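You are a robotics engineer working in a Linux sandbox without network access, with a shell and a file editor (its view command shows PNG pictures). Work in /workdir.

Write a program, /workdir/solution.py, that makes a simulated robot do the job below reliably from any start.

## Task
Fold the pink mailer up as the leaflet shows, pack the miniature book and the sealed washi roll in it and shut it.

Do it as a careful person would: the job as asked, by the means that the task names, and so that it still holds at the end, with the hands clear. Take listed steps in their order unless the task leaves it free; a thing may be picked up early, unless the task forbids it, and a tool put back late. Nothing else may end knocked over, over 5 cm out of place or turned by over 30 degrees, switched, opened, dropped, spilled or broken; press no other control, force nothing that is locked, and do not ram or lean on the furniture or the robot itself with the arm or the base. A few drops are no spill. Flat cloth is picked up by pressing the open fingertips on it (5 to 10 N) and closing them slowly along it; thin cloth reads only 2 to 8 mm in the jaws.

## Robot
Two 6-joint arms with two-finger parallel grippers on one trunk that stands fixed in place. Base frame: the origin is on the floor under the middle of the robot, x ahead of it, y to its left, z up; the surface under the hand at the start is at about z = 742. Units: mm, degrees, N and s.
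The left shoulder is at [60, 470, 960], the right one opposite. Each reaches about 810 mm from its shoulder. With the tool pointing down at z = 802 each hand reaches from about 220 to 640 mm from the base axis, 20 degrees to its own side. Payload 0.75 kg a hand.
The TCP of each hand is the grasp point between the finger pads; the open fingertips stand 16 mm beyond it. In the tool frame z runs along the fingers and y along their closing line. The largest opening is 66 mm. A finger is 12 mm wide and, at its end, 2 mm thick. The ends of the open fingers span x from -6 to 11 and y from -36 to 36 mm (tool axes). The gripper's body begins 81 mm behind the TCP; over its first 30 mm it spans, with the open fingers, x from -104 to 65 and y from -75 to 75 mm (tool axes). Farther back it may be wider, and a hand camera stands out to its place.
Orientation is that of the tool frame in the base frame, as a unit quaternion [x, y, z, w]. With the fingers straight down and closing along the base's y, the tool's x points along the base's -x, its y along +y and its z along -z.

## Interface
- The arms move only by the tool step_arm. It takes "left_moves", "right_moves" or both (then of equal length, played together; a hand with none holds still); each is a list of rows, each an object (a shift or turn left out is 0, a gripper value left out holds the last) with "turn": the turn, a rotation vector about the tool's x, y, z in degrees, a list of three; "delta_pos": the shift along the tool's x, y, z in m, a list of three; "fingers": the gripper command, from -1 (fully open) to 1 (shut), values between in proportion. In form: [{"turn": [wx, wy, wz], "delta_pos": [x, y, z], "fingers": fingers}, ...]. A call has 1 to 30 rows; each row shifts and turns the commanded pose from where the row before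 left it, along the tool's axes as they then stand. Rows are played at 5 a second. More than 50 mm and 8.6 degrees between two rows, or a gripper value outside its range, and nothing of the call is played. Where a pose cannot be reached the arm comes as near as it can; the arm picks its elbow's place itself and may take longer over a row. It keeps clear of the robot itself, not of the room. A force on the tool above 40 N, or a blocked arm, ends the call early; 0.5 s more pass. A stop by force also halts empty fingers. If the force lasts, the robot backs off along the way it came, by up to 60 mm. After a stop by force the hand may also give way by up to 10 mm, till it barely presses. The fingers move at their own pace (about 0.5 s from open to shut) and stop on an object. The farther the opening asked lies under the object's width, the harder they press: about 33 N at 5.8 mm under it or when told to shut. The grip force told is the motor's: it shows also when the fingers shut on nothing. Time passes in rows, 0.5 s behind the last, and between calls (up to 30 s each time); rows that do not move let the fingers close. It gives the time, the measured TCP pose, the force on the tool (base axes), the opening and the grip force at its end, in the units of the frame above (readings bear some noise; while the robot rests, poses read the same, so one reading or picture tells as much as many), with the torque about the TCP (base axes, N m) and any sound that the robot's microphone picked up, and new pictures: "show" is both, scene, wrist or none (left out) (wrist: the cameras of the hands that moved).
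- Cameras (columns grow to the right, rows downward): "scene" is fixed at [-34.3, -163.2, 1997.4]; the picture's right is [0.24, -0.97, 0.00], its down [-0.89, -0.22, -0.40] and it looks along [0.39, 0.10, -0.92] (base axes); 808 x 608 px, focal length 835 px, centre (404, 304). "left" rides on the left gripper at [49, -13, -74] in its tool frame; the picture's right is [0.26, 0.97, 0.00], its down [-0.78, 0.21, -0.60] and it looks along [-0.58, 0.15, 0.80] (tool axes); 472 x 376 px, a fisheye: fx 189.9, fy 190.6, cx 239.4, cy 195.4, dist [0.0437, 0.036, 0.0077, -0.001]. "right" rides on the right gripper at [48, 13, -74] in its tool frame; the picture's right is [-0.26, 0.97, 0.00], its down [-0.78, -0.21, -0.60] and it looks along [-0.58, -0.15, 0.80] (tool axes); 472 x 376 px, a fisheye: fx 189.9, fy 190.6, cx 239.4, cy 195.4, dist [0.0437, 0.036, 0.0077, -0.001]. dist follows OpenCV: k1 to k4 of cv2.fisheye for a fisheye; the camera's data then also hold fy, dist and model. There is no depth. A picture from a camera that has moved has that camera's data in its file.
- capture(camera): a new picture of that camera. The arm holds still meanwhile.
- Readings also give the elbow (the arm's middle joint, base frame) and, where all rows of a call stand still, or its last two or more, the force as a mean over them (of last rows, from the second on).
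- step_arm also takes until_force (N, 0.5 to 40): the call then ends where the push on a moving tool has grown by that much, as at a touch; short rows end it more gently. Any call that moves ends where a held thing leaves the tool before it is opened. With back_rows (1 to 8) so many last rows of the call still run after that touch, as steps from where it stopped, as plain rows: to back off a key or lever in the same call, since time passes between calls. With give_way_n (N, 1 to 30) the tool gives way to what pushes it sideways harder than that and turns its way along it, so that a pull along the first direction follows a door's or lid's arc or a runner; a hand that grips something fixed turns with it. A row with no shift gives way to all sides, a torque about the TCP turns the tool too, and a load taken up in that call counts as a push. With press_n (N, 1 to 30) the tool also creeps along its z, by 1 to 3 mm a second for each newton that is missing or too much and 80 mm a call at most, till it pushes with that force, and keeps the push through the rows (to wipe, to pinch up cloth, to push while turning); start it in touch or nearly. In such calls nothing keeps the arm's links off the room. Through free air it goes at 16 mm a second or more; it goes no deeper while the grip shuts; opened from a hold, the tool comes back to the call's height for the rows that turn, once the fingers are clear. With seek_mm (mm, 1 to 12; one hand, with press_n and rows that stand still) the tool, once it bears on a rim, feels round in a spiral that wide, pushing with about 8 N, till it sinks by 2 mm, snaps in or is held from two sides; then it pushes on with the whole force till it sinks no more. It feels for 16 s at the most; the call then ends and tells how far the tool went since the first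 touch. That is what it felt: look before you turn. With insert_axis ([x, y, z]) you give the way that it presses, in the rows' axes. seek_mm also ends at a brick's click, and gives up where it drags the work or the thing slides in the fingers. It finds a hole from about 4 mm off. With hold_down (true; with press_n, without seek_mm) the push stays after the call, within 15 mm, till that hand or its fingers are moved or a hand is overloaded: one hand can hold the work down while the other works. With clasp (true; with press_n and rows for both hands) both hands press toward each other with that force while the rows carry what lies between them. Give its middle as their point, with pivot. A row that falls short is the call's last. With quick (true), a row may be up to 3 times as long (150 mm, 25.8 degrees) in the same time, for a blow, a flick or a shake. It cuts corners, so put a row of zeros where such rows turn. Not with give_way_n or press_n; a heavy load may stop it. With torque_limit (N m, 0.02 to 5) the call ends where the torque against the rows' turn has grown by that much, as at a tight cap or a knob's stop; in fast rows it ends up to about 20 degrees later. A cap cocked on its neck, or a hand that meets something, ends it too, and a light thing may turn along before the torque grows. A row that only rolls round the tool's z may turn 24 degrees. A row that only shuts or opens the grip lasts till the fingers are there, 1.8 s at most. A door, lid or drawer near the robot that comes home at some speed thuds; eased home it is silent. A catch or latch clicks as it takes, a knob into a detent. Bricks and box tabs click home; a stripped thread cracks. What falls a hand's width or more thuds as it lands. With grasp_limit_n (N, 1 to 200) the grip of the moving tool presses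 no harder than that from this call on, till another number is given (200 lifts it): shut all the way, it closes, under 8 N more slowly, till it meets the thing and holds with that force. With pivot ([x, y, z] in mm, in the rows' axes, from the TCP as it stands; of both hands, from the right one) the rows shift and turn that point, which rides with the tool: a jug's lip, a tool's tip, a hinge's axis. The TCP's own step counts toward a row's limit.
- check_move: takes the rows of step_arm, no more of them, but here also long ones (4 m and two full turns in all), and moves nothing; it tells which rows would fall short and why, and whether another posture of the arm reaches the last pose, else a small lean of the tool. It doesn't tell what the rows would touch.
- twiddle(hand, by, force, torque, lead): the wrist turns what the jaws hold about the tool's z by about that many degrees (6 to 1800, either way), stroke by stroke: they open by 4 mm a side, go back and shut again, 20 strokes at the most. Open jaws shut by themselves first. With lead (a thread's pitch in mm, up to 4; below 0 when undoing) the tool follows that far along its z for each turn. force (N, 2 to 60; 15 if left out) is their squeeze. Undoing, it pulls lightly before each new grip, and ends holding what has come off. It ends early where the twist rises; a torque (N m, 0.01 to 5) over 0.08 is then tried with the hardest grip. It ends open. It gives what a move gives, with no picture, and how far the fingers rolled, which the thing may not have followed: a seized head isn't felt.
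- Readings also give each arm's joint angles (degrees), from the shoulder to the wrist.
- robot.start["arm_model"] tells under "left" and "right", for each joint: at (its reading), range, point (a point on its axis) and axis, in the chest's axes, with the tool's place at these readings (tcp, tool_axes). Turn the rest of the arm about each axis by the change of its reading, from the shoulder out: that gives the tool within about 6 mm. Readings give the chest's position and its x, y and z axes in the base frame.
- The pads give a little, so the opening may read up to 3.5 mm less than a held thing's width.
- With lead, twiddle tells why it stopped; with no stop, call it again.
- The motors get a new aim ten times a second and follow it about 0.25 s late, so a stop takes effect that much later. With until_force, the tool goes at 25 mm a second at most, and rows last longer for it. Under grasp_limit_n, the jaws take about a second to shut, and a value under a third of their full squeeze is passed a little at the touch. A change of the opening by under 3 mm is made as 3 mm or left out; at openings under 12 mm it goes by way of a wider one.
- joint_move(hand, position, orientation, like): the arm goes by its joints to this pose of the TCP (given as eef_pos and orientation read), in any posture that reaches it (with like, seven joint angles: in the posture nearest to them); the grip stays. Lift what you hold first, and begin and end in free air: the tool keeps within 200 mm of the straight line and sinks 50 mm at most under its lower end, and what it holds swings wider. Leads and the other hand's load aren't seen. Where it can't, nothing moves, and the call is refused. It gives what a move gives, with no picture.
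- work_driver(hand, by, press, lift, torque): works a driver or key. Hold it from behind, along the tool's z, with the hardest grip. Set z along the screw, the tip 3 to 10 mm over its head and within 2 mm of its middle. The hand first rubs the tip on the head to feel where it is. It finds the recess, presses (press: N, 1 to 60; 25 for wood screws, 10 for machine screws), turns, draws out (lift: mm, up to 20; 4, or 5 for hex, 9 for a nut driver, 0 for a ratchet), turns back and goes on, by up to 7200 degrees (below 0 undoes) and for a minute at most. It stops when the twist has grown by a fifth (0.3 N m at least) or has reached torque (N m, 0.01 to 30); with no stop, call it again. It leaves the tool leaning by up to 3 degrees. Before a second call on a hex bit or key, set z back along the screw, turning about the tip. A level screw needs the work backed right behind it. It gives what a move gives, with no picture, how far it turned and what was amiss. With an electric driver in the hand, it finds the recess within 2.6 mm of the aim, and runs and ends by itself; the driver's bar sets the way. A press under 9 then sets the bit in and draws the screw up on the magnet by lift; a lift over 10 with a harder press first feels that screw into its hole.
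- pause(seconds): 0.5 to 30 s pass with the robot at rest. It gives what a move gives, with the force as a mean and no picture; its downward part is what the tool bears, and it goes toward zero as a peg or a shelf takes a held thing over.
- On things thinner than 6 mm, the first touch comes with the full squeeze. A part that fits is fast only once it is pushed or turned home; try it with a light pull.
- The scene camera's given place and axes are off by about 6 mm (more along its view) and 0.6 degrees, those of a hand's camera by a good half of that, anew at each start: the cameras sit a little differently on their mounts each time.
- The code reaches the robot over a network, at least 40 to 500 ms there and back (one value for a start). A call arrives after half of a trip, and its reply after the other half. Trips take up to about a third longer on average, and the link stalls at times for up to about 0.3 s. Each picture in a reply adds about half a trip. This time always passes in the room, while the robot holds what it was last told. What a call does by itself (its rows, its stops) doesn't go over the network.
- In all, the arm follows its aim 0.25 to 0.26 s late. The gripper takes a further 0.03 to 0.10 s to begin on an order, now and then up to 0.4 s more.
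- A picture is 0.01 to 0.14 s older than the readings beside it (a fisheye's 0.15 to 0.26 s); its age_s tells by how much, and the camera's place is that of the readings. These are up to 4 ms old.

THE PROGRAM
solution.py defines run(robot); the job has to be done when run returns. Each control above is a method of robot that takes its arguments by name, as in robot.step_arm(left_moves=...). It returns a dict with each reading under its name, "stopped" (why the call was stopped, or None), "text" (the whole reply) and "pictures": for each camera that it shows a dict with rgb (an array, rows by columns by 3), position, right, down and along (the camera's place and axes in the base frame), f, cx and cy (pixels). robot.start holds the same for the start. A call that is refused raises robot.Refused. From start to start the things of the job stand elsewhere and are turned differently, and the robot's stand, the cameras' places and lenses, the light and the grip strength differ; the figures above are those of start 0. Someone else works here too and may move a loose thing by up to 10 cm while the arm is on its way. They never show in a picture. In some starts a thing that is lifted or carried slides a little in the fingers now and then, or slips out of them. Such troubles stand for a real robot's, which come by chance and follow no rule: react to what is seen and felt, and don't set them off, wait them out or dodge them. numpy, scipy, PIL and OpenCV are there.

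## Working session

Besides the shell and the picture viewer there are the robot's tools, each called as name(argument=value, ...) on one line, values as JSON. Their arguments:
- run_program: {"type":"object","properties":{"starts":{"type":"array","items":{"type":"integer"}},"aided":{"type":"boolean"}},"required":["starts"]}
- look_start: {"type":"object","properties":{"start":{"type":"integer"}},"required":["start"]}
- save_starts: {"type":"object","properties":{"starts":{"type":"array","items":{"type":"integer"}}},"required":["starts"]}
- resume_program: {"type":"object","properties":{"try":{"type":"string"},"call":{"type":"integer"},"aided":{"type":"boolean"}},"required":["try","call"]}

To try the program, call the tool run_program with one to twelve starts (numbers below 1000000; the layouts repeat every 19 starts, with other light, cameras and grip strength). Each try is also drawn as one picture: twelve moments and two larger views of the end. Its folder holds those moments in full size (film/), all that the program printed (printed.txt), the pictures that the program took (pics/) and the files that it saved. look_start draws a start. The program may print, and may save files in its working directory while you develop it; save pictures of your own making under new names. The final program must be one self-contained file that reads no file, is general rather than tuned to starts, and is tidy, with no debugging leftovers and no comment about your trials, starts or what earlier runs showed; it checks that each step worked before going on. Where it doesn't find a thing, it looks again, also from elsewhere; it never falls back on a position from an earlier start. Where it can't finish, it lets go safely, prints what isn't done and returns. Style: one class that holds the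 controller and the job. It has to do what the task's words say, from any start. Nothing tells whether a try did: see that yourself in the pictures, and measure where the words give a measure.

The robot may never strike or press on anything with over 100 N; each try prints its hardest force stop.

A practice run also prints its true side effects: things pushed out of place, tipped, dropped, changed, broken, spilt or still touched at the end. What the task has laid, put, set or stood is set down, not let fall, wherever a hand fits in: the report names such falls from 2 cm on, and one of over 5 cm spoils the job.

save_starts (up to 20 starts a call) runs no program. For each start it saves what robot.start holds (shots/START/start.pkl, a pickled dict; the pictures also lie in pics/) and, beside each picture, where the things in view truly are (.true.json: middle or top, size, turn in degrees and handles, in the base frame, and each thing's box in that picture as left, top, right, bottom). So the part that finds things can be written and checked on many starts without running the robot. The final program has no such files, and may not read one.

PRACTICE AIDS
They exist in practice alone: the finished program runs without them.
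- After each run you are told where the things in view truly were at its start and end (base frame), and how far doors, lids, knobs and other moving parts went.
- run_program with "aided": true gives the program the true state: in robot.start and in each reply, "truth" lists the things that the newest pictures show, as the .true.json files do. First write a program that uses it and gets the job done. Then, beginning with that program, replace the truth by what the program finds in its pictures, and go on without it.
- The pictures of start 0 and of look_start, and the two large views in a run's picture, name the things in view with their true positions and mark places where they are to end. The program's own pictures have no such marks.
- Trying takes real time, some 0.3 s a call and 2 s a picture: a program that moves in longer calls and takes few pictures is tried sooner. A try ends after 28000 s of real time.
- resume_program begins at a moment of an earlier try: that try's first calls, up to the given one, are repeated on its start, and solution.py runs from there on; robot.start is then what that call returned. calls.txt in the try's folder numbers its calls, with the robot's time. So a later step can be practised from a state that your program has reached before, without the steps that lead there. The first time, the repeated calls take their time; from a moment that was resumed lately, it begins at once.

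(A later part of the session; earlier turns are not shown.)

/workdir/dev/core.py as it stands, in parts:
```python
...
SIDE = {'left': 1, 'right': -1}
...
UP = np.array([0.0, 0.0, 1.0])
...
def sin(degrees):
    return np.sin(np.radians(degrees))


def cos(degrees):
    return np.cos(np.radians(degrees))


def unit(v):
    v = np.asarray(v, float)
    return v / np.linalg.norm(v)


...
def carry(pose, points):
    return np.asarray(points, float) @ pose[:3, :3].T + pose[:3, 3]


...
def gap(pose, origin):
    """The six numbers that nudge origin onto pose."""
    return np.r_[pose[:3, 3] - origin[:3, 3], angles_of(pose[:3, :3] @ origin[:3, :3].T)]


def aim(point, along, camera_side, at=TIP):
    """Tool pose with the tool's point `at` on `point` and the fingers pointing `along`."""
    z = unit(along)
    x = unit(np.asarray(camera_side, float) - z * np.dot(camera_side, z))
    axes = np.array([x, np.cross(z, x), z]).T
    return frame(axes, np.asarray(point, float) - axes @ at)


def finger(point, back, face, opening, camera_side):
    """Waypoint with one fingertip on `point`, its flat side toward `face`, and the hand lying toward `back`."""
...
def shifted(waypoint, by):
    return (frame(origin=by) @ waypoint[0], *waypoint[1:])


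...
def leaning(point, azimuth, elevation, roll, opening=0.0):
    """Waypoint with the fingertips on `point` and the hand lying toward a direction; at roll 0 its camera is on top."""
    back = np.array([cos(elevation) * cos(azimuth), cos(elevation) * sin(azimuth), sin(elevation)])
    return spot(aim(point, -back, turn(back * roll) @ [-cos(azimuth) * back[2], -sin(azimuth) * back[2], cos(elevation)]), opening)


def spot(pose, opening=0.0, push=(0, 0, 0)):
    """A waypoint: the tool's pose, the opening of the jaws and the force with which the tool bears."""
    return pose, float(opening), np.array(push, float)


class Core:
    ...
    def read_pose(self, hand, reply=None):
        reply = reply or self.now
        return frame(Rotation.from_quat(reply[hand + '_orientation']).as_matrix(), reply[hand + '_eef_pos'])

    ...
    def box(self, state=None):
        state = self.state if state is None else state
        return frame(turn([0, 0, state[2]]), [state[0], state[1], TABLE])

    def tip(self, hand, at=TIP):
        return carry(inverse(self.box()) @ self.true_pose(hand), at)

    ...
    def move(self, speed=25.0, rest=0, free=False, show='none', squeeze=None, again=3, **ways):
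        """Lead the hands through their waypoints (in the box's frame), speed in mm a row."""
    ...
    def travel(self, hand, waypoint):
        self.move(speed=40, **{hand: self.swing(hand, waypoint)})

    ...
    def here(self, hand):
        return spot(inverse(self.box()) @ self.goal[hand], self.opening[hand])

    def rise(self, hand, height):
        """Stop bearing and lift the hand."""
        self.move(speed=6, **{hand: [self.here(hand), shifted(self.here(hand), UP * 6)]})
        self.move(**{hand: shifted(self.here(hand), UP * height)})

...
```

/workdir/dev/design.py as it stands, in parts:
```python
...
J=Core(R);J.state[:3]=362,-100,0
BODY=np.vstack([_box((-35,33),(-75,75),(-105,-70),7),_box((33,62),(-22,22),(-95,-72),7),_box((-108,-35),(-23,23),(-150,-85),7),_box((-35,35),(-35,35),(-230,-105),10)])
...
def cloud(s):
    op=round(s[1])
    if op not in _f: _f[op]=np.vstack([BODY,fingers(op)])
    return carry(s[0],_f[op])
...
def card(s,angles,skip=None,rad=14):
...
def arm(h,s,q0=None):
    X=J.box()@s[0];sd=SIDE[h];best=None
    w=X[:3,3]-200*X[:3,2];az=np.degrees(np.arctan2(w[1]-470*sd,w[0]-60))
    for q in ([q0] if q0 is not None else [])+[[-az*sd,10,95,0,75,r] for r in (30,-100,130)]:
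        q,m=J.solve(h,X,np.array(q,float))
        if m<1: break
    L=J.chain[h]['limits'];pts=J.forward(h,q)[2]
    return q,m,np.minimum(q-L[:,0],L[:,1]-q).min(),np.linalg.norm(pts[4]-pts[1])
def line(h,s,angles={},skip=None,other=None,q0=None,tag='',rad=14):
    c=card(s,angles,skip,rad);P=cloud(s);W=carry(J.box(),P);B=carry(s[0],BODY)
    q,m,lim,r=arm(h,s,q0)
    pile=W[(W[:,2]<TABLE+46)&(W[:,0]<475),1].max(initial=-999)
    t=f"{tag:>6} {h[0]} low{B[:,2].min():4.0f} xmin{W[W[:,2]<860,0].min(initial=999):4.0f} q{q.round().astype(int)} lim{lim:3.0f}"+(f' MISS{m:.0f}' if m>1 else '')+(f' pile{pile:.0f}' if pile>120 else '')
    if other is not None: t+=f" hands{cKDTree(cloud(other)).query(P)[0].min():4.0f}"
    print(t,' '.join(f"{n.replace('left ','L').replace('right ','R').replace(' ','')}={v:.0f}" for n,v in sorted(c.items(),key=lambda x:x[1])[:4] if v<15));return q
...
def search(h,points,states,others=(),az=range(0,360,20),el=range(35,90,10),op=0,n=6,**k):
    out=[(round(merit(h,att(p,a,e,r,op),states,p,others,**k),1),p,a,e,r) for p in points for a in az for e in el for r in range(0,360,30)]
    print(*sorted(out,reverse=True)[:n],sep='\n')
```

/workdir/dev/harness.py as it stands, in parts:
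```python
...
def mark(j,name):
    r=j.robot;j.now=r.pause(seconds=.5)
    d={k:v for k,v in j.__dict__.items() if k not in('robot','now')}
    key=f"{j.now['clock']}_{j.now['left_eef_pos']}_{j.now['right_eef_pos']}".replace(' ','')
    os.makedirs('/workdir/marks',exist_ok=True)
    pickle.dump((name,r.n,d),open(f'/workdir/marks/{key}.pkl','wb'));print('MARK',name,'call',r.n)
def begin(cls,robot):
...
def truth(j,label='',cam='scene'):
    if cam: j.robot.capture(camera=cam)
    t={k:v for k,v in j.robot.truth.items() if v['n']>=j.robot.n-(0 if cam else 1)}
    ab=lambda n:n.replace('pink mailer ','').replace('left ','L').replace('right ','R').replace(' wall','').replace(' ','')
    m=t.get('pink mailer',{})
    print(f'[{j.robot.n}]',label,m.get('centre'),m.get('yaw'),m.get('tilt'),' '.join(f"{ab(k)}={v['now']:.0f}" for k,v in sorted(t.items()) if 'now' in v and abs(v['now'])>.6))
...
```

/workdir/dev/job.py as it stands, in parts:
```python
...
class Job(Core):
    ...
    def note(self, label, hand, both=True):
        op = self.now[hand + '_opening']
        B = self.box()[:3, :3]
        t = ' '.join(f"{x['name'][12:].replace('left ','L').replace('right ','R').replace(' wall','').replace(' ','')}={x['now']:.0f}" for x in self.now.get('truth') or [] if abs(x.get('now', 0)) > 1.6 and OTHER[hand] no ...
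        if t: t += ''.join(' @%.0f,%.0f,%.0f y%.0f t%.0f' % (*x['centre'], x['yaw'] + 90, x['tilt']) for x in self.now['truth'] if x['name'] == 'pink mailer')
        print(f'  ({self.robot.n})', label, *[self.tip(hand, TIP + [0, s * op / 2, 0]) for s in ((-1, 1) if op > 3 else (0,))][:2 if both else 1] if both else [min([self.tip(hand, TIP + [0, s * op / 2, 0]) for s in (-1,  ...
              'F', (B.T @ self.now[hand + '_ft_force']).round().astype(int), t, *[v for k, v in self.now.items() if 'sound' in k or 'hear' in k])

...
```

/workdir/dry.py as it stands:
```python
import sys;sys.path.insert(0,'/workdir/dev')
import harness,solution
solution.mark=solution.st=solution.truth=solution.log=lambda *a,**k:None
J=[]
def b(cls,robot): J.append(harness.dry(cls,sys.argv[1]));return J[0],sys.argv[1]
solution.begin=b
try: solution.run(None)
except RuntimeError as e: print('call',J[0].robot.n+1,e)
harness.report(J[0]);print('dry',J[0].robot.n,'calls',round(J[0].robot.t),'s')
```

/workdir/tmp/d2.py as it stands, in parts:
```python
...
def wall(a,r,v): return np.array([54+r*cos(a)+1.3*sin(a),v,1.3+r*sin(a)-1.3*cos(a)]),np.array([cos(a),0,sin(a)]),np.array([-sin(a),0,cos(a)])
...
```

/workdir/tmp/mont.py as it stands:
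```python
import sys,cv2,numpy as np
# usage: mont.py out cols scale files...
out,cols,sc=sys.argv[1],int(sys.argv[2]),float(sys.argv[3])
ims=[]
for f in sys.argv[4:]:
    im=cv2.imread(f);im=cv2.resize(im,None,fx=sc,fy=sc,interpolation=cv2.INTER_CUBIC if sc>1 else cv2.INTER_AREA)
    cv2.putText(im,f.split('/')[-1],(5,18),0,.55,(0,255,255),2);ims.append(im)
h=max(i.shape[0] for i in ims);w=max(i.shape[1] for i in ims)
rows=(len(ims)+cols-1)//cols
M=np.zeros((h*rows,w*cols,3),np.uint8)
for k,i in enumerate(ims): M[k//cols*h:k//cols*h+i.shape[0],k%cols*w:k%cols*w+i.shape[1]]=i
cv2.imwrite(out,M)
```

```bash
cd /workdir && python3 -c "
import json
t=json.load(open('shots/10/pics/000_scene.true.json')) if __import__('os').path.exists('shots/10/pics/000_scene.true.json') else None
print(json.dumps(t)[:6000])
"; ls shots/10 shots/10/pics; cat dev/design.py
```

```text
{"time_s": 0.0, "things": [{"name": "pink mailer", "centre": [316.0, 61.0, 743.0], "size": [176.0, 108.0, 3.0], "yaw": -92.0, "tilt": 0, "foot_top_z": [742.0, 745.0], "box": [322, 320, 424, 389]}, {"name": "miniature book", "centre": [476.0, -193.0, 751.0], "size": [52.0, 70.0, 18.0], "yaw": 166.0, "tilt": 0, "foot_top_z": [742.0, 760.0], "box": [513, 262, 539, 294]}, {"name": "pink mailer inside", "top": [320.0, 61.0, 745.0], "size": [132.0, 81.0], "yaw": -92.0}, {"name": "sealed washi roll", "centre": [553.0, 236.0, 750.0], "size": [48.0, 48.0, 16.0], "yaw": -68.0, "tilt": 0, "foot_top_z": [742.0, 758.0], "box": [273, 207, 300, 235]}, {"name": "pink mailer left inner wall", "centre": [322.0, 244.0, 743.0], "handles": [[323.0, 265.0, 743.0]], "moves": "turns", "axis": [1.0, -0.03, 0.0], "pivot": [321.0, 215.0, 743.0], "now": 0.0, "shut_open": [90.0, 0.0], "box": [254, 318, 292, 375]}, {"name": "pink mailer left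 wall top", "centre": [321.0, 212.0, 743.0], "moves": "turns", "axis": [1.0, -0.03, 0.0], "pivot": [321.0, 208.0, 743.0], "now": 0.0, "shut_open": [90.0, 0.0], "box": [286, 319, 295, 376]}, {"name": "pink mailer left back ear", "centre": [402.0, 167.0, 743.0], "handles": [[398.0, 186.0, 743.0]], "moves": "turns", "axis": [1.0, -0.03, 0.0], "pivot": [403.0, 143.0, 743.0], "now": 0.0, "shut_open": [90.0, 0.0], "box": [303, 290, 333, 319]}, {"name": "pink mailer left outer wall", "centre": [320.0, 179.0, 743.0], "moves": "turns", "axis": [1.0, -0.03, 0.0], "pivot": [319.0, 149.0, 743.0], "now": -0.0, "shut_open": [90.0, 0.0], "box": [289, 317, 328, 380]}, {"name": "folded blue t-shirt", "centre": [369.0, 420.0, 773.0], "size": [189.0, 229.0, 21.0], "yaw": -89.0, "tilt": 0, "foot_top_z": [763.0, 784.0], "box": [122, 252, 227, 377]}, {"name": "pink mailer left lid wing", "centre": [485.0, 154.0, 743.0], "handles": [[497.0, 175.0, 743.0]], "moves": "turns", "axis": [1.0, -0.03, 0.0], "pivot": [482.0, 133.0, 743.0], "now": 0.0, "shut_open": [90.0, 0.0], "box": [313, 237, 342, 288]}, {"name": "pink mailer left front ear", "centre": [238.0, 172.0, 743.0], "handles": [[242.0, 191.0, 743.0]], "moves": "turns", "axis": [1.0, -0.03, 0.0], "pivot": [235.0, 149.0, 743.0], "now": -0.0, "shut_open": [90.0, 0.0], "box": [294, 380, 324, 412]}, {"name": "folded blue t-shirt", "centre": [379.0, 424.0, 752.0], "size": [189.0, 229.0, 21.0], "yaw": -91.0, "tilt": 0, "foot_top_z": [740.0, 764.0], "box": [130, 250, 183, 261]}, {"name": "pink mailer right wall top", "centre": [311.0, -90.0, 743.0], "moves": "turns", "axis": [-1.0, 0.03, 0.0], "pivot": [312.0, -86.0, 743.0], "now": 0.0, "shut_open": [90.0, 0.0], "box": [452, 349, 458, 390]}, {"name": "pink mailer right inner wall", "centre": [310.0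, -122.0, 743.0], "handles": [[310.0, -143.0, 743.0]], "moves": "turns", "axis": [-1.0, 0.03, 0.0], "pivot": [311.0, -93.0, 743.0], "now": 0.0, "shut_open": [90.0, 0.0], "box": [455, 350, 489, 391]}, {"name": "pink mailer right outer wall", "centre": [312.0, -57.0, 743.0], "moves": "turns", "axis": [-1.0, 0.03, 0.0], "pivot": [313.0, -27.0, 743.0], "now": -0.0, "shut_open": [90.0, 0.0], "box": [419, 328, 454, 392]}, {"name": "pink mailer right back ear", "centre": [395.0, -50.0, 743.0], "handles": [[390.0, -68.0, 743.0]], "moves": "turns", "axis": [-1.0, 0.03, 0.0], "pivot": [398.0, -26.0, 743.0], "now": 0.0, "shut_open": [90.0, 0.0], "box": [422, 298, 442, 328]}]}
shots/10:
pics
start.pkl

shots/10/pics:
000_left.json
000_left.png
000_left.true.json
000_right.json
000_right.png
000_right.true.json
000_scene.json
000_scene.png
000_scene.true.json
from core import *
import pickle
from harness import _box
from scipy.spatial import cKDTree
np.set_printoptions(precision=2,suppress=True,linewidth=200)
class R: start=pickle.load(open('/workdir/shots/10/start.pkl','rb'))
J=Core(R);J.state[:3]=362,-100,0
BODY=np.vstack([_box((-35,33),(-75,75),(-105,-70),7),_box((33,62),(-22,22),(-95,-72),7),_box((-108,-35),(-23,23),(-150,-85),7),_box((-35,35),(-35,35),(-230,-105),10)])
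def fingers(op):
    P=[]
    for d in (0,3,6,9,12,16,20,24,28,32,37,42,47,52,58,64,70,76,82):
        w=min(2.7+.42*d,28);t=min(1.5+.52*d,28);c=2.5*max(0,1-d/80)
        for x in np.linspace(-w,w,max(2,int(w/2.5)+1)):
            for y in np.linspace(0,t,2+int(t/8)):
                for sg in(1,-1): P.append((c+x,sg*(y+op/2),16-d))
    return np.array(P)
_f={}
def cloud(s):
    op=round(s[1])
    if op not in _f: _f[op]=np.vstack([BODY,fingers(op)])
    return carry(s[0],_f[op])
_sd={}
for n,p in PANELS.items():
    im=np.ones((1600,1600),np.uint8);cv2.fillPoly(im,[np.round((np.array(p[3])[:,::-1]+400)*2).astype(np.int32)],0)
    _sd[n]=cv2.distanceTransform(im,cv2.DIST_L2,5)/2
def poses(angles):
    st=J.state.copy()
    for k,v in angles.items():
        for n in PANELS:
            if n!='base' and (n==k or n.endswith(' '+k)): st[SLOT[n]]=v
    return J.panels(st)
def card(s,angles,skip=None,rad=14):
    P=cloud(s)
    if skip is not None:
        for q in np.atleast_2d(skip): P=P[np.linalg.norm(P-q,axis=1)>rad]
    o={}
    for n,X in poses(angles).items():
        Q=carry(inverse(X),P);i=np.clip((Q[:,:2]+400)*2,0,1599).astype(int)
        o[n]=np.hypot(_sd[n][i[:,0],i[:,1]],Q[:,2]-CARD/2).min()-CARD/2
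    return o
def arm(h,s,q0=None):
    X=J.box()@s[0];sd=SIDE[h];best=None
    w=X[:3,3]-200*X[:3,2];az=np.degrees(np.arctan2(w[1]-470*sd,w[0]-60))
    for q in ([q0] if q0 is not None else [])+[[-az*sd,10,95,0,75,r] for r in (30,-100,130)]:
        q,m=J.solve(h,X,np.array(q,float))
        if m<1: break
    L=J.chain[h]['limits'];pts=J.forward(h,q)[2]
    return q,m,np.minimum(q-L[:,0],L[:,1]-q).min(),np.linalg.norm(pts[4]-pts[1])
def line(h,s,angles={},skip=None,other=None,q0=None,tag='',rad=14):
    c=card(s,angles,skip,rad);P=cloud(s);W=carry(J.box(),P);B=carry(s[0],BODY)
    q,m,lim,r=arm(h,s,q0)
    pile=W[(W[:,2]<TABLE+46)&(W[:,0]<475),1].max(initial=-999)
    t=f"{tag:>6} {h[0]} low{B[:,2].min():4.0f} xmin{W[W[:,2]<860,0].min(initial=999):4.0f} q{q.round().astype(int)} lim{lim:3.0f}"+(f' MISS{m:.0f}' if m>1 else '')+(f' pile{pile:.0f}' if pile>120 else '')
    if other is not None: t+=f" hands{cKDTree(cloud(other)).query(P)[0].min():4.0f}"
    print(t,' '.join(f"{n.replace('left ','L').replace('right ','R').replace(' ','')}={v:.0f}" for n,v in sorted(c.items(),key=lambda x:x[1])[:4] if v<15));return q
def draw(name,items,views=((1,0,0),(0,1,0),(0,0,1)),S=1.1):
    """items: list of (angles,[spots]) -> one row of three orthographic views each"""
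    rows=[]
    for angles,spots in items:
        ims=[]
        for ax in ((1,2,-1),(0,2,1),(1,0,-1)):
            im=np.full((330,480,3),255,np.uint8)
            px=lambda P:np.round(np.c_[240+ax[2]*P[:,ax[0]]*S*.9,(310 if ax[1]==2 else 190)-P[:,ax[1]]*S*.9]).astype(np.int32)
            for s,c in zip(spots,((90,90,90),(200,140,60))):
                for p in px(cloud(s)): cv2.circle(im,tuple(map(int,p)),0,c)
            for n,X in poses(angles).items():
                o=np.array(PANELS[n][3]);cv2.polylines(im,[px(carry(X,np.c_[o,o[:,0]*0+1.3]))],1,(160,0,255))
            ims.append(im)
        rows.append(np.hstack(ims))
    cv2.imwrite(name,np.vstack(rows))

def att(p,az,el,roll,op=0):
    back=np.array([cos(el)*cos(az),cos(el)*sin(az),sin(el)])
    return spot(aim(p,-back,turn(back*roll)@np.array([-cos(az),-sin(az),0]) if el==90 else turn(back*roll)@UP),op)
def merit(h,s,states,skip,others=(),rad=25,cap=25):
    W=carry(J.box(),cloud(s))
    m=min(carry(s[0],BODY)[:,2].min()-3,W[W[:,2]<860,0].min(initial=999)-186,cap)
    low=W[(W[:,2]<TABLE+60)&(W[:,0]<485)]
    if len(low): m=min(m,np.maximum(155-low[:,1],low[:,2]-TABLE-42).min())
    if m<-5: return m
    for a in states: m=min(m,min(v for k,v in card(s,a,skip,rad).items() if k!='base'))
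    if m<0: return m
    for o in others: m=min(m,cKDTree(cloud(o)).query(cloud(s))[0].min()-5)
    q,miss,lim,r=arm(h,s)
    return min(m,lim*1.5-3*miss,abs(q[4])*1.5-10)
def search(h,points,states,others=(),az=range(0,360,20),el=range(35,90,10),op=0,n=6,**k):
    out=[(round(merit(h,att(p,a,e,r,op),states,p,others,**k),1),p,a,e,r) for p in points for a in az for e in el for r in range(0,360,30)]
    print(*sorted(out,reverse=True)[:n],sep='\n')
```

```bash
cd /workdir && python3 tmp/mont.py tmp/a.png 3 1 runs/042_start10/pics/288_right.png runs/042_start10/pics/290_right.png runs/042_start10/pics/291_right.png runs/042_start10/pics/292_right.png runs/042_start10/pics/296_right.png runs/042_start10/pics/298_right.png
```

```text
(no output)
```

View /workdir/tmp/a.png

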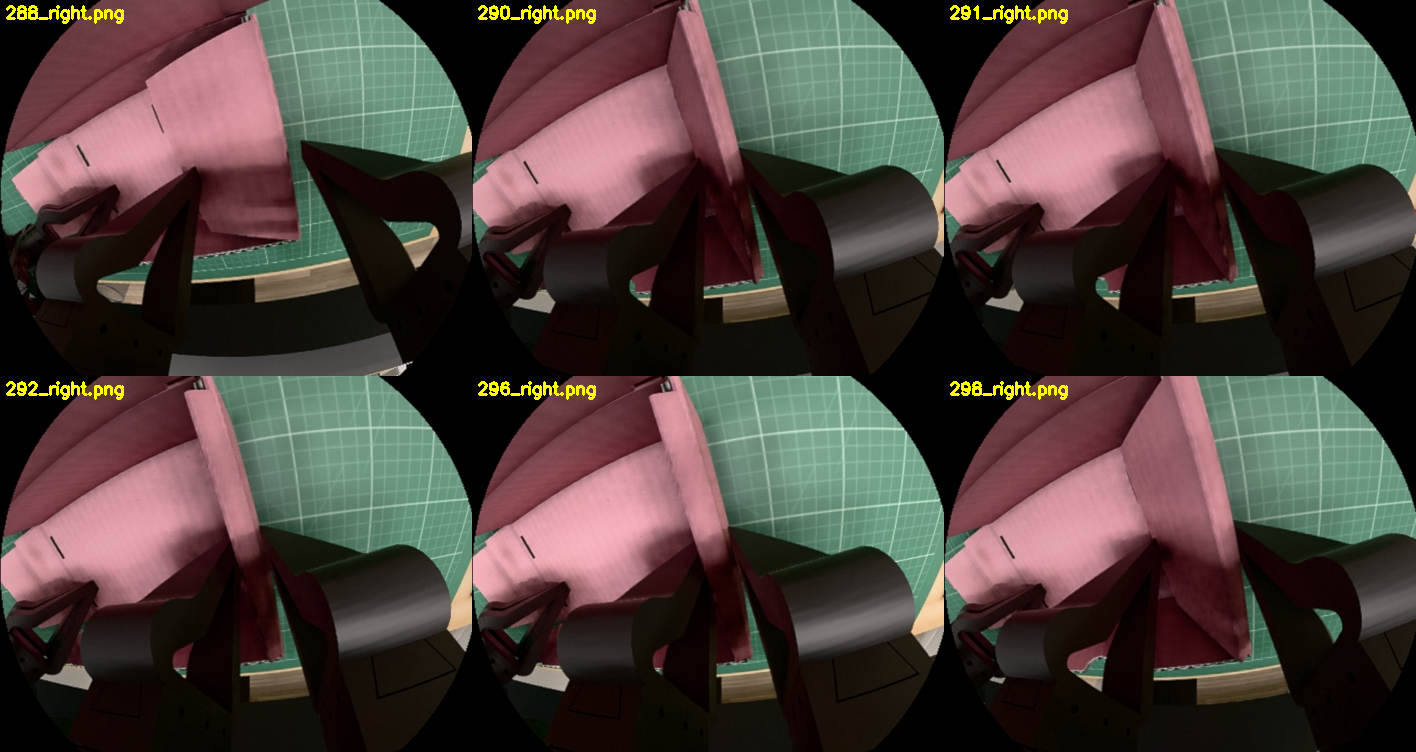

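```bash
cd /workdir && cat > tmp/d14.py <<'E'
import sys;sys.path.insert(0,'/workdir/dev')
from design import *
print(J.chain['right']['limits'].T,J.chain['left']['limits'].T)
U,V=np.eye(3)[:2]
A={'front':86,'back':86,'right front ear':90,'right back ear':90,'right outer':90,'right top':70,'right inner':110}
B={'front':86,'back':86,'ear':90,'outer':90,'top':80,'inner':100}
for y in(-100,-30):
  J.state[:3]=362,y,0
  for h in('right','left'):
    s=SIDE[h];inward=-V*s
    for e in(90,70,55,40,30):
      for lean in(0.1,0.35):
        back=unit(UP*sin(e)+inward*cos(e)-U*lean)
        face=-inward*sin(e)+UP*cos(e)
        p=np.array([-6,s*79.5,28]);top=np.array([-6,s*86,63])
        op=max((top-p)@face,9.5)
        w=finger(p,back,face,op,U)
        line(h,w,A if h=='right' else B,[p,top],tag=f'{y} e{e} {lean} op{op:.0f}',rad=25)
E
python3 tmp/d14.py
```

```text
[[-175. -104.    2. -175. -105. -175.]
 [ 175.   70.  178.  175.  126.  175.]] [[-175. -104.    2. -175. -105. -175.]
 [ 175.   70.  178.  175.  126.  175.]]
-100 e90 0.1 op10 r low 110 xmin 236 q[  46   27  110   -7   40 -129] lim 43 Rinner=4 Rtop=4 Router=6 Rfrontear=9
-100 e90 0.35 op10 r low  87 xmin 209 q[  52   24  118  -32   30 -101] lim 46 Rtop=-1 Router=-0 Rinner=1 Rfrontear=3
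-100 e70 0.1 op18 r low  82 xmin 235 q[  53   35   96  -19   63 -118] lim 35 Rinner=7 Rtop=7 Router=11 Rfrontear=12
-100 e70 0.35 op18 r low  70 xmin 204 q[  58   32  105  -34   55 -103] lim 38 Rtop=-1 Router=-1 Rfrontear=2 Rinner=3
-100 e55 0.1 op25 r low  59 xmin 234 q[  56   43   84  -24   80 -116] lim 27 front=5 Rinner=7 Rtop=7 Router=11
-100 e55 0.35 op25 r low  49 xmin 199 q[  61   40   94  -36   72 -106] lim 30 front=-1 Rtop=-0 Router=2 Rinner=2
-100 e40 0.1 op31 r low  35 xmin 230 q[  59   53   72  -29   97 -116] lim 17 front=1 Rinner=13 Rtop=13 lid=14
-100 e40 0.35 op31 r low  27 xmin 197 q[  63   49   83  -39   88 -110] lim 21 front=-1 Rinner=3 Rtop=4 Rfrontear=9
-100 e30 0.1 op34 r low  19 xmin 230 q[  60   60   63  -33  108 -118] lim 10 front=-0 lid=13 Rinner=13 Rtop=14
-100 e30 0.35 op34 r low  12 xmin 197 q[  64   55   75  -41   98 -114] lim 15 front=-1 Rinner=4 Rtop=5 Rfrontear=11
-100 e90 0.1 op10 l low 110 xmin 236 q[  61   53   57   -5   66 -117] lim 17 Ltop=5 Linner=5 Louter=6 Lfrontear=9
-100 e90 0.35 op10 l low  87 xmin 209 q[  65   50   67  -21   57 -104] lim 20 Louter=-0 Ltop=0 Linner=1 Lfrontear=3
-100 e70 0.1 op18 l low  82 xmin 235 q[ 65  70   9 -19 109 175] lim  0 MISS183 Linner=8 Ltop=9 Louter=11 Lfrontear=12
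-100 e70 0.35 op18 l low  70 xmin 204 q[  68   67   33  -25   90 -113] lim  3 Louter=-1 Ltop=-1 Lfrontear=2 Linner=4
-100 e55 0.1 op25 l low  59 xmin 234 q[ 68  70   2 -27 122 175] lim  0 MISS171 front=5 Ltop=8 Linner=8 Louter=11
-100 e55 0.35 op25 l low  49 xmin 199 q[ 71  70   8 -38 113 175] lim  0 MISS149 front=-1 Ltop=0 Louter=1 Lfrontear=3
-100 e40 0.1 op31 l low  35 xmin 230 q[ 70  63  22 -33 118 175] lim  0 MISS149 front=1 Ltop=14 Linner=14 lid=14
-100 e40 0.35 op31 l low  27 xmin 197 q[ 72  70   2 -46 125 175] lim  0 MISS122 front=-1 Ltop=5 Linner=5 Lfrontear=9
-100 e30 0.1 op34 l low  19 xmin 230 q[ 71  63  22 -41 120 175] lim  0 MISS163 front=-0 lid=13 Ltop=14 Linner=14
-100 e30 0.35 op34 l low  12 xmin 197 q[ 73  70   2 -52 126 175] lim  0 MISS140 front=-1 Ltop=6 Linner=6 Lfrontear=11
-30 e90 0.1 op10 r low 110 xmin 236 q[  53   34   96   -6   47 -123] lim 36 Rinner=4 Rtop=4 Router=6 Rfrontear=9
-30 e90 0.35 op10 r low  87 xmin 209 q[  58   31  104  -27   38 -101] lim 39 Rtop=-1 Router=-0 Rinner=1 Rfrontear=3
-30 e70 0.1 op18 r low  82 xmin 235 q[  57   44   78  -16   72 -117] lim 26 Rinner=7 Rtop=7 Router=11 Rfrontear=12
-30 e70 0.35 op18 r low  70 xmin 204 q[  62   41   88  -30   64 -105] lim 29 Rtop=-1 Router=-1 Rfrontear=2 Rinner=3
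-30 e55 0.1 op25 r low  59 xmin 234 q[  60   54   63  -22   92 -117] lim 16 front=5 Rinner=7 Rtop=7 Router=11
-30 e55 0.35 op25 r low  49 xmin 199 q[  65   50   74  -32   82 -110] lim 20 front=-1 Rtop=-0 Router=2 Rinner=2
-30 e40 0.1 op31 r low  35 xmin 230 q[  62   67   42  -29  112 -121] lim  3 front=1 Rinner=13 Rtop=13 lid=14
-30 e40 0.35 op31 r low  27 xmin 197 q[  66   60   59  -37  100 -116] lim 10 front=-1 Rinner=3 Rtop=4 Rfrontear=9
-30 e30 0.1 op34 r low  19 xmin 230 q[ 64  70  27 -39 125 175] lim  0 MISS126 front=-0 lid=13 Rinner=13 Rtop=14
-30 e30 0.35 op34 r low  12 xmin 197 q[  67   69   47  -42  111 -123] lim  1 front=-1 Rinner=4 Rtop=5 Rfrontear=11
-30 e90 0.1 op10 l low 110 xmin 236 q[  57   42   81   -6   55 -120] lim 28 Ltop=5 Linner=5 Louter=6 Lfrontear=9
-30 e90 0.35 op10 l low  87 xmin 209 q[  62   39   89  -24   45 -102] lim 31 Louter=-0 Ltop=0 Linner=1 Lfrontear=3
-30 e70 0.1 op18 l low  82 xmin 235 q[  61   54   58  -15   83 -117] lim 16 Linner=8 Ltop=9 Louter=11 Lfrontear=12
-30 e70 0.35 op18 l low  70 xmin 204 q[  65   50   69  -27   73 -107] lim 20 Louter=-1 Ltop=-1 Lfrontear=2 Linner=4
-30 e55 0.1 op25 l low  59 xmin 234 q[ 63  70  28 -22 109 175] lim  0 MISS158 front=5 Ltop=8 Linner=8 Louter=11
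-30 e55 0.35 op25 l low  49 xmin 199 q[  67   61   50  -31   94 -114] lim  9 front=-1 Ltop=0 Louter=1 Lfrontear=3
-30 e40 0.1 op31 l low  35 xmin 230 q[ 67  69  20 -38 121 175] lim  0 MISS131 front=1 Ltop=14 Linner=14 lid=14
-30 e40 0.35 op31 l low  27 xmin 197 q[ 69  70  21 -43 116 175] lim  0 MISS112 front=-1 Ltop=5 Linner=5 Lfrontear=9
-30 e30 0.1 op34 l low  19 xmin 230 q[ 68  70   2 -53 126 175] lim  0 MISS130 front=-0 lid=13 Ltop=14 Linner=14
-30 e30 0.35 op34 l low  12 xmin 197 q[ 70  70   2 -62 126 175] lim  0 MISS199 front=-1 Ltop=6 Linner=6 Lfrontear=11
```

```bash
cd /workdir
cat > tmp/d15.py <<'E'
import sys;sys.path.insert(0,'/workdir/dev')
from design import *
U,V=np.eye(3)[:2]
A={'front':86,'back':86,'right front ear':90,'right back ear':90,'right outer':90,'right top':55,'right inner':125,'left outer':90,'left top':90,'left inner':90,'left front ear':90,'left back ear':90}
down=unit(UP-U*.1)
for y in(-100,-50):
  J.state[:3]=362,y,0
  for un,uf in((10,-20),(-18,12),(-22,8)):
    near=spot(aim([un,-84.5,24],-down,U),9)
    print(y,un,uf);line('right',near,A,[[un,-84.5,z] for z in(24,44,64)])
    search('left',[(uf,-77,4)],[A],[near],az=range(70,130,10),el=range(40,65,5),n=3)
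E
python3 tmp/d15.py
```

```text
-100 10 -20
       r low 106 xmin 252 q[  45   29  107   -6   40 -131] lim 41 Router=-0 Rtop=-0 lid=0 Rwing=0
(np.float64(-0.0), (-20, -77, 4), 90, 50, 180)
(np.float64(-0.1), (-20, -77, 4), 90, 45, 180)
(np.float64(-0.1), (-20, -77, 4), 90, 40, 180)
-100 -18 12
       r low 106 xmin 224 q[  48   26  112   -7   38 -127] lim 44 Router=-0 Rtop=-0 Rinner=1 Rfrontear=3
(np.float64(-0.3), (12, -77, 4), 120, 60, 60)
(np.float64(-0.3), (12, -77, 4), 120, 45, 150)
(np.float64(-0.3), (12, -77, 4), 110, 60, 60)
-100 -22 8
       r low 106 xmin 220 q[  48   26  113   -7   38 -127] lim 44 Router=-0 Rtop=-0 Rinner=1 Rfrontear=3
(np.float64(-0.0), (8, -77, 4), 120, 50, 150)
(np.float64(-0.2), (8, -77, 4), 100, 45, 90)
(np.float64(-0.3), (8, -77, 4), 120, 60, 60)
-50 10 -20
       r low 106 xmin 252 q[  49   34   97   -6   45 -127] lim 36 Router=-0 Rtop=-0 lid=0 Rwing=0
(np.float64(-0.0), (-20, -77, 4), 90, 50, 180)
(np.float64(-0.1), (-20, -77, 4), 90, 45, 180)
(np.float64(-0.1), (-20, -77, 4), 90, 40, 180)
-50 -18 12
       r low 106 xmin 224 q[  52   31  102   -7   43 -123] lim 39 Router=-0 Rtop=-0 Rinner=1 Rfrontear=3
(np.float64(-0.3), (12, -77, 4), 120, 60, 60)
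(np.float64(-0.3), (12, -77, 4), 120, 45, 150)
(np.float64(-0.3), (12, -77, 4), 110, 60, 60)
-50 -22 8
       r low 106 xmin 220 q[  53   31  103   -7   43 -123] lim 39 Router=-0 Rtop=-0 Rinner=1 Rfrontear=3
(np.float64(-0.0), (8, -77, 4), 120, 50, 150)
(np.float64(-0.2), (8, -77, 4), 100, 45, 90)
(np.float64(-0.3), (8, -77, 4), 120, 60, 60)
```

```bash
cd /workdir && cat > tmp/d15.py <<'E'
import sys;sys.path.insert(0,'/workdir/dev')
from design import *
U,V=np.eye(3)[:2]
A={'front':86,'back':86,'right front ear':90,'right back ear':90,'right outer':90,'right top':55,'right inner':125,'left outer':90,'left top':90,'left inner':90,'left front ear':90,'left back ear':90}
down=unit(UP-U*.1)
for y in(-100,-50):
  J.state[:3]=362,y,0
  for un,uf in((0,-15),(-6,-6),(-20,8)):
    near=spot(aim([un,-84.5,24],-down,U),9)
    print(y,un,uf);line('right',near,A,[[un,-84.5,z] for z in(24,44,64)])
    for az,el,r in((90,50,180),(90,42,180),(100,50,180),(90,50,0),(100,50,90),(100,50,270)):
      line('left',leaning([uf,-77,4],az,el,r),A,[uf,-77,4],near,tag=f'{az} {el} {r}',rad=25)
  for az,el,r in((-90,30,0),(-90,30,180),(-90,35,90),(-90,35,270),(-100,35,90)):
      line('right',leaning([-6,-72,62],az,el,r),A,[-6,-84,62],leaning([-6,-77,4],90,50,180),tag=f'{az} {el} {r}',rad=25)
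E
python3 tmp/d15.py
```

```text
-100 0 -15
       r low 106 xmin 242 q[  46   28  109   -6   40 -129] lim 42 Router=-0 Rtop=-0 Rinner=1 Rfrontear=3
90 50 180 l low  33 xmin 272 q[ 61  69  40  30  39 -48] lim  1 hands   1 lid=-1 back=1 front=2 Rinner=8
90 42 180 l low  19 xmin 272 q[ 60  66  51  50  29 -68] lim  4 hands   0 lid=-1 back=1 front=1 base=7
100 50 180 l low  33 xmin 256 q[ 63  66  46  22  31 -32] lim  4 hands   1 front=-1 lid=5 Rinner=6 Rfrontear=8
90 50 0 l low  10 xmin 272 q[ 60  69  42  31  38 131] lim  1 hands   1 lid=-1 Linner=-1 Lfrontear=-1 Lbackear=-1
100 50 90 l low  22 xmin 217 q[  63   66   48   22   30 -123] lim  4 hands   1 front=-1 Rinner=6 Rfrontear=8 base=9
100 50 270 l low  22 xmin 273 q[63 66 47 22 31 57] lim  4 hands   0 lid=-1 front=-1 back=5 Rinner=6
-100 -6 -6
       r low 106 xmin 236 q[  46   27  110   -7   39 -129] lim 43 Router=-0 Rtop=-0 Rinner=1 Rfrontear=3
90 50 180 l low  33 xmin 281 q[ 60  70  36  30  41 -47] lim  0 MISS13 hands   1 lid=-1 front=0 back=1 Rinner=8
90 42 180 l low  19 xmin 281 q[ 59  67  48  49  31 -67] lim  3 hands   1 lid=-1 front=0 back=1 base=7
100 50 180 l low  33 xmin 265 q[ 62  67  43  22  32 -33] lim  3 hands   0 lid=-1 front=-1 back=1 Rinner=6
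90 50 0 l low  10 xmin 281 q[ 60  70  39  31  40 131] lim  0 MISS2 hands   1 lid=-1 Linner=-1 Lfrontear=-1 Lbackear=-1
100 50 90 l low  22 xmin 226 q[  62   67   45   22   31 -123] lim  3 hands   0 front=-1 Rinner=6 Rfrontear=8 base=9
100 50 270 l low  22 xmin 282 q[62 67 44 22 32 57] lim  3 hands   1 lid=-1 front=-1 back=5 Rinner=6
-100 -20 8
       r low 106 xmin 222 q[  48   26  112   -7   38 -127] lim 44 Router=-0 Rtop=-0 Rinner=1 Rfrontear=3
90 50 180 l low  33 xmin 295 q[ 59  70  30  29  44 -47] lim  0 MISS47 hands   1 lid=-1 front=1 back=2 Rinner=8
90 42 180 l low  19 xmin 295 q[ 58  70  43  47  33 -65] lim  0 hands   1 lid=-1 front=1 back=1 base=7
100 50 180 l low  33 xmin 279 q[ 61  70  38  21  35 -33] lim  0 hands   1 lid=-1 front=-1 back=0 Rinner=6
90 50 0 l low  10 xmin 295 q[ 59  70  33  30  43 132] lim  0 MISS35 hands   1 lid=-1 Linner=-1 Lfrontear=-1 Lbackear=-1
100 50 90 l low  22 xmin 240 q[  61   69   40   22   34 -123] lim  1 hands   1 lid=-1 back=2 front=4 Rinner=6
100 50 270 l low  22 xmin 296 q[61 70 39 22 35 56] lim  0 hands   1 lid=-1 front=0 back=5 Rinner=6
-90 30 0 r low  17 xmin 281 q[ 20  31 128  97  55  25] lim 39 hands   8 Rwing=3 Rtop=15 Router=15
-90 30 180 r low  54 xmin 281 q[  21   30  127   96   55 -154] lim 21 hands   8 Rwing=1 Rtop=14 Router=14
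-90 35 90 r low  50 xmin 296 q[ 22  28 127  92  49 -58] lim 42 hands   8 Rwing=14
-90 35 270 r low  50 xmin 246 q[ 22  27 128  93  49 121] lim 43 hands   8 Rwing=9
-100 35 90 r low  50 xmin 279 q[ 25  25 133 108  45 -64] lim 45 hands   8 Rtop=12 Router=13
-50 0 -15
       r low 106 xmin 242 q[  50   33   99   -6   45 -125] lim 37 Router=-0 Rtop=-0 Rinner=1 Rfrontear=3
90 50 180 l low  33 xmin 272 q[ 58  58  63  42  30 -64] lim 12 hands   1 lid=-1 back=1 front=2 Rinner=8
90 42 180 l low  19 xmin 272 q[ 57  57  70  68  26 -90] lim 13 hands   0 lid=-1 back=1 front=1 base=7
100 50 180 l low  33 xmin 256 q[ 60  56  68  35  22 -49] lim 14 hands   1 front=-1 lid=5 Rinner=6 Rfrontear=8
90 50 0 l low  10 xmin 272 q[ 58  58  65  44  30 114] lim 12 hands   1 lid=-1 Linner=-1 Lfrontear=-1 Lbackear=-1
100 50 90 l low  22 xmin 217 q[  61   56   69   36   21 -139] lim 14 hands   1 front=-1 Rinner=6 Rfrontear=8 base=9
100 50 270 l low  22 xmin 273 q[60 56 68 36 22 40] lim 14 hands   0 lid=-1 front=-1 back=5 Rinner=6
-50 -6 -6
       r low 106 xmin 236 q[  51   32  100   -6   44 -125] lim 38 Router=-0 Rtop=-0 Rinner=1 Rfrontear=3
90 50 180 l low  33 xmin 281 q[ 57  59  61  42  32 -63] lim 11 hands   1 lid=-1 front=0 back=1 Rinner=8
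90 42 180 l low  19 xmin 281 q[ 56  58  68  66  27 -88] lim 12 hands   1 lid=-1 front=0 back=1 base=7
100 50 180 l low  33 xmin 265 q[ 60  57  66  35  23 -49] lim 13 hands   0 lid=-1 front=-1 back=1 Rinner=6
90 50 0 l low  10 xmin 281 q[ 57  59  62  43  31 115] lim 11 hands   1 lid=-1 Linner=-1 Lfrontear=-1 Lbackear=-1
100 50 90 l low  22 xmin 226 q[  60   57   67   36   22 -139] lim 13 hands   0 front=-1 Rinner=6 Rfrontear=8 base=9
100 50 270 l low  22 xmin 282 q[59 57 66 36 23 40] lim 13 hands   1 lid=-1 front=-1 back=5 Rinner=6
-50 -20 8
       r low 106 xmin 222 q[  52   31  102   -7   43 -123] lim 39 Router=-0 Rtop=-0 Rinner=1 Rfrontear=3
90 50 180 l low  33 xmin 295 q[ 56  61  58  40  34 -63] lim  9 hands   1 lid=-1 front=1 back=2 Rinner=8
90 42 180 l low  19 xmin 295 q[ 55  60  65  64  29 -86] lim 10 hands   1 lid=-1 front=1 back=1 base=7
100 50 180 l low  33 xmin 279 q[ 58  58  63  34  25 -49] lim 12 hands   1 lid=-1 front=-1 back=0 Rinner=6
90 50 0 l low  10 xmin 295 q[ 56  60  59  42  33 116] lim 10 hands   1 lid=-1 Linner=-1 Lfrontear=-1 Lbackear=-1
100 50 90 l low  22 xmin 240 q[  58   58   64   35   24 -139] lim 12 hands   1 lid=-1 back=2 front=4 Rinner=6
100 50 270 l low  22 xmin 296 q[58 58 63 35 25 40] lim 12 hands   1 lid=-1 front=0 back=5 Rinner=6
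-90 30 0 r low  17 xmin 281 q[ 28  32 123 102  51  28] lim 38 hands   8 Rwing=3 Rtop=15 Router=15
-90 30 180 r low  54 xmin 281 q[  29   32  123  102   51 -151] lim 24 hands   8 Rwing=1 Rtop=14 Router=14
-90 35 90 r low  50 xmin 296 q[ 30  30 122  97  46 -54] lim 40 hands   8 Rwing=14
-90 35 270 r low  50 xmin 246 q[ 30  29 123 -82 -46 -55] lim 41 hands   8 Rwing=9
-100 35 90 r low  50 xmin 279 q[ 33  27 127 113  41 -61] lim 43 hands   8 Rtop=12 Router=13
```

```bash
cd /workdir
cat > solution.py <<'E'
import sys; sys.path.insert(0,'/workdir/dev')
from job import *
from harness import *
def run(robot):
    j,at=begin(Job,robot)
    if at=='pinch':
        h='right';side=-1;inward=V
        print('left',gap(j.read_pose('left'),j.command['left']),j.now['left_ft_force'],j.push['left'],j.tip('left'))
        j.state[:2]+=[3,3.5]
        def over(e,op,z,push=(0,0,0),v=89.5):
            back=unit(UP*sin(e)-inward*cos(e)-U*np.interp(e,[30,90],[.15,.1]))
            face=inward*sin(e)+UP*cos(e)
            return spot(*finger([-8,side*v,z],back,face,op,U)[:2],push)
        j.move(speed=3,rest=1,right=over(90,14,28))
        j.move(speed=6,rest=1,show='wrist',right=[over(75,30,32,inward),over(60,40,36,inward)]);j.note('60',h)
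        j.move(speed=6,rest=1,show='wrist',right=[over(40,40,38,inward),over(25,36,38,inward)]);j.note('25',h)
        for z,f in((31,3),(29,10),(27,18),(26,25)):
            j.move(speed=3,rest=2,show='wrist',right=over(25,36,z,inward*2-UP*f));j.note(f'{z} {f}',h)
        mark(j,'peak')
        w=leaning([-13,0,22],92,55,90)
        j.rise('left',15)
        j.move(speed=12,left=[w,shifted(w,-V*45)])
        for v in(60,68,74,78,81):
            j.move(speed=3,rest=2,show='both',left=shifted(w,-V*v));j.note('sweep','left');truth(j,cam=None)
        print(j.now['text'][:1500])
E
python3 dry.py pinch | grep -v '^  ('
```

```text
left [ 10.1 -12.4  23.6  -2.9  -1.6   0.9] [0, 0, 0] [  0.   0. -18.] [-13.   60.    3.3]
call 245 OUT OF REACH right [ 352. -151.  800.] 24.8 [  40.   23.  120.   50.   21. -175.]
call hands lowL lowR xmin reachL reachR j5L j5R j6L j6R
245 [ 43  40  84 230 141 199  26  22  20   0]
CARD 
dry 244 calls 2 s
```

```bash
cd /workdir && cat > tmp/d16.py <<'E'
import sys;sys.path.insert(0,'/workdir/dev')
from design import *
U,V=np.eye(3)[:2]
B={'front':86,'back':86,'ear':90,'outer':90,'top':55,'inner':125}
for h,y in(('right',-60),('left',-100)):
  J.state[:3]=362,y,0
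  s=SIDE[h];inward=-V*s
  for cam,u0,leans in((-1,12,(.55,.5,.4,.3,.2,.1)),(-1,0,(.45,.35,.25,.15,.1,0.05)),(1,-6,(.1,.3,.6,.7,.6,.4))):
    print(h,cam,u0);q=None
    for (e,op,z),lean in zip(((90,10,28),(75,30,32),(60,40,36),(48,40,38),(36,40,34),(25,36,28)),leans):
        back=unit(UP*sin(e)-inward*cos(e)-U*lean)
        face=inward*sin(e)+UP*cos(e)
        w=finger([u0,s*89.5,z],back,face,op,U*cam)
        B2={k:v for k,v in B.items()}
        c=card(w,B2);c={k:v for k,v in c.items() if not any(x in k for x in('outer','top','inner','ear'))}
        q,m,lim,r=arm(h,w,q);W=carry(J.box(),cloud(w))
        print('  ',e,lean,q.round().astype(int),round(m),'low',round(carry(w[0],BODY)[:,2].min()),'xmin',round(W[W[:,2]<860,0].min()),[(k,round(v)) for k,v in sorted(c.items(),key=lambda x:x[1])[:3]])
E
python3 tmp/d16.py
```

```text
right -1 12
   90 0.55 [ 57  29 111 -49  32  97] 0 low 76 xmin 268 [('tuck', 4), ('lid', 6), ('right wing', 10)]
   75 0.5 [ 52  25 118 -55  15 107] 0 low 78 xmin 271 [('lid', 15), ('tuck', 15), ('right wing', 17)]
   60 0.4 [ 45  23 124 -50  -5 102] 0 low 68 xmin 278 [('right wing', 16), ('base', 32), ('front', 38)]
   48 0.3 [ 38  24 127 -59 -23 109] 0 low 56 xmin 285 [('right wing', 17), ('base', 34), ('lid', 39)]
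   36 0.2 [ 30  29 127 -63 -41 108] 0 low 36 xmin 294 [('right wing', 27), ('base', 30), ('lid', 37)]
   25 0.1 [ 24  37 124 -69 -57 106] 0 low 11 xmin 304 [('right wing', 23), ('base', 24), ('back', 37)]
right -1 0
   90 0.45 [ 56  28 111 -39  33  88] 0 low 84 xmin 262 [('tuck', 5), ('lid', 5), ('right wing', 7)]
   75 0.35 [ 50  24 117 -21  16  72] 0 low 85 xmin 269 [('right wing', 9), ('lid', 9), ('tuck', 12)]
   60 0.25 [ 43  22 122  69  12 -19] 0 low 74 xmin 277 [('right wing', 8), ('base', 32), ('lid', 34)]
   48 0.15 [ 35  24 124  96  27 -50] 0 low 61 xmin 287 [('right wing', 8), ('base', 34), ('lid', 40)]
   36 0.1 [ 29  30 126 106  43 -65] 0 low 38 xmin 292 [('right wing', 23), ('base', 30), ('lid', 43)]
   25 0.05 [ 24  37 125 108  58 -72] 0 low 12 xmin 297 [('base', 24), ('right wing', 30), ('front', 46)]
right 1 -6
   90 0.1 [  50   31  102   -6   44 -125] 0 low 110 xmin 236 [('lid', 17), ('right wing', 17), ('base', 25)]
   75 0.3 [  51   24  117  -13   17 -116] 0 low 86 xmin 215 [('front', 22), ('base', 28), ('right wing', 36)]
   60 0.6 [  53   23  130 -147   17   27] 0 low 56 xmin 176 [('front', 19), ('base', 32), ('back', 59)]
   48 0.7 [  52   25  136 -168   34   53] 0 low 38 xmin 170 [('front', 21), ('base', 33), ('back', 59)]
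   36 0.6 [  45   29  139  -10  -48 -108] 0 low 22 xmin 176 [('front', 23), ('base', 29), ('back', 59)]
   25 0.4 [ 35  36 137 -33 -61 -96] 0 low 4 xmin 192 [('base', 23), ('front', 26), ('back', 58)]
left -1 12
   90 0.55 [ 66  50  69 -33  53  85] 0 low 76 xmin 268 [('tuck', 4), ('lid', 6), ('left wing', 10)]
   75 0.5 [ 64  44  81 -32  34  91] 0 low 78 xmin 271 [('lid', 14), ('tuck', 14), ('left wing', 17)]
   60 0.4 [ 59  39  92 -19  14  83] 0 low 68 xmin 278 [('left wing', 16), ('base', 32), ('front', 38)]
   48 0.3 [ 54  37  99  89   8 -25] 0 low 56 xmin 285 [('left wing', 16), ('base', 34), ('lid', 39)]
   36 0.2 [ 49  40 102 121  25 -58] 0 low 36 xmin 294 [('left wing', 27), ('base', 30), ('lid', 37)]
   25 0.1 [ 45  45 102 123  43 -63] 0 low 11 xmin 304 [('left wing', 23), ('base', 24), ('back', 37)]
left -1 0
   90 0.45 [ 66  50  69 -27  55  81] 0 low 84 xmin 262 [('tuck', 5), ('lid', 5), ('left wing', 7)]
   75 0.35 [ 62  43  80 -17  36  77] 0 low 85 xmin 269 [('lid', 8), ('left wing', 9), ('tuck', 12)]
   60 0.25 [57 38 90 10 19 52] 0 low 74 xmin 277 [('left wing', 7), ('base', 32), ('lid', 33)]
   48 0.15 [52 38 97 71 18 -8] 0 low 61 xmin 287 [('left wing', 8), ('base', 34), ('lid', 40)]
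   36 0.1 [ 48  40 101 108  29 -47] 0 low 38 xmin 292 [('left wing', 23), ('base', 30), ('lid', 43)]
   25 0.05 [ 45  45 103 119  44 -60] 0 low 12 xmin 297 [('base', 24), ('left wing', 30), ('front', 46)]
left 1 -6
   90 0.1 [  61   53   58   -5   66 -117] 0 low 110 xmin 236 [('lid', 17), ('left wing', 17), ('base', 25)]
   75 0.3 [  62   43   80  -14   37 -106] 0 low 86 xmin 215 [('front', 22), ('base', 28), ('left wing', 36)]
   60 0.6 [ 66  38  97 -71  18 -42] 0 low 56 xmin 176 [('front', 19), ('base', 32), ('back', 59)]
   48 0.7 [  66   38  104 -125   21   18] 0 low 38 xmin 170 [('front', 20), ('base', 33), ('back', 59)]
   36 0.6 [  62   39  110 -165   29   60] 0 low 22 xmin 176 [('front', 23), ('base', 29), ('back', 59)]
   25 0.4 [ 55  42 112 -15 -42 -93] 0 low 4 xmin 192 [('base', 23), ('front', 26), ('back', 58)]
```

```bash
cd /workdir && cat > solution.py <<'E'
import sys; sys.path.insert(0,'/workdir/dev')
from job import *
from harness import *
def run(robot):
    j,at=begin(Job,robot)
    h='right';side=-1;inward=V
    def over(e,op,z,push=(0,0,0),v=89.5):
        back=unit(UP*sin(e)-inward*cos(e))
        face=inward*sin(e)+UP*cos(e)
        return spot(*finger([0,side*v,z],back,face,op,-U)[:2],push)
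    if at=='pinch':
        print('left',gap(j.read_pose('left'),j.command['left']),j.now['left_ft_force'],j.push['left'],j.tip('left'))
        j.state[:2]+=[3,3.5]
        j.opening[h]=10
        w=j.here(h)
        j.move(speed=3,rest=1,right=spot(shifted(w,UP*6)[0],14))
        j.move(speed=6,rest=1,right=[spot(shifted(w,UP*20+V*12)[0],44),spot(shifted(w,UP*45+V*4)[0],66),spot(shifted(w,UP*80)[0],66)])
        j.move(right=shifted(j.here(h),-V*120))
        truth(j)
        j.travel(h,over(28,56,60,v=190))
        mark(j,'low');at='low'
    if at=='low':
        j.move(speed=10,rest=1,free=True,right=over(28,56,38,v=125))
        j.move(speed=5,rest=1,show='wrist',right=over(25,50,36,inward*3));j.note('in',h)
        j.move(speed=5,rest=1,show='wrist',right=over(25,36,36,inward*3));j.note('36',h)
        for z,f in((31,3),(29,10),(27,18),(26,25)):
            j.move(speed=3,rest=2,show='wrist',right=over(25,36,z,inward*2-UP*f));j.note(f'{z} {f}',h)
        mark(j,'peak');at='peak'
    if at=='peak':
        w=leaning([-13,0,22],92,52,90)
        j.rise('left',15)
        j.move(speed=12,left=[w,shifted(w,-V*45)])
        for v in(60,68,74,78,81):
            j.move(speed=3,rest=2,show='both',left=shifted(w,-V*v));j.note('sweep','left');truth(j,cam=None)
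        print(j.now['text'][:1500])
E
python3 dry.py pinch | grep -v '^  ('
```

```text
left [ 10.1 -12.4  23.6  -2.9  -1.6   0.9] [0, 0, 0] [  0.   0. -18.] [-13.   60.    3.3]

call hands lowL lowR xmin reachL reachR j5L j5R j6L j6R
261 [  6  44  11 235  50 265  33  60  36 106]
262 [  2  44  11 235  47 265  34  60  38 106]
263 [  1  44  11 236  44 265  35  60  39 106]
CARD 258l:left front ear=1 259l:front=1 260l:front=1 261l:front=1 262l:front=1 263l:front=1
dry 263 calls 36 s
```

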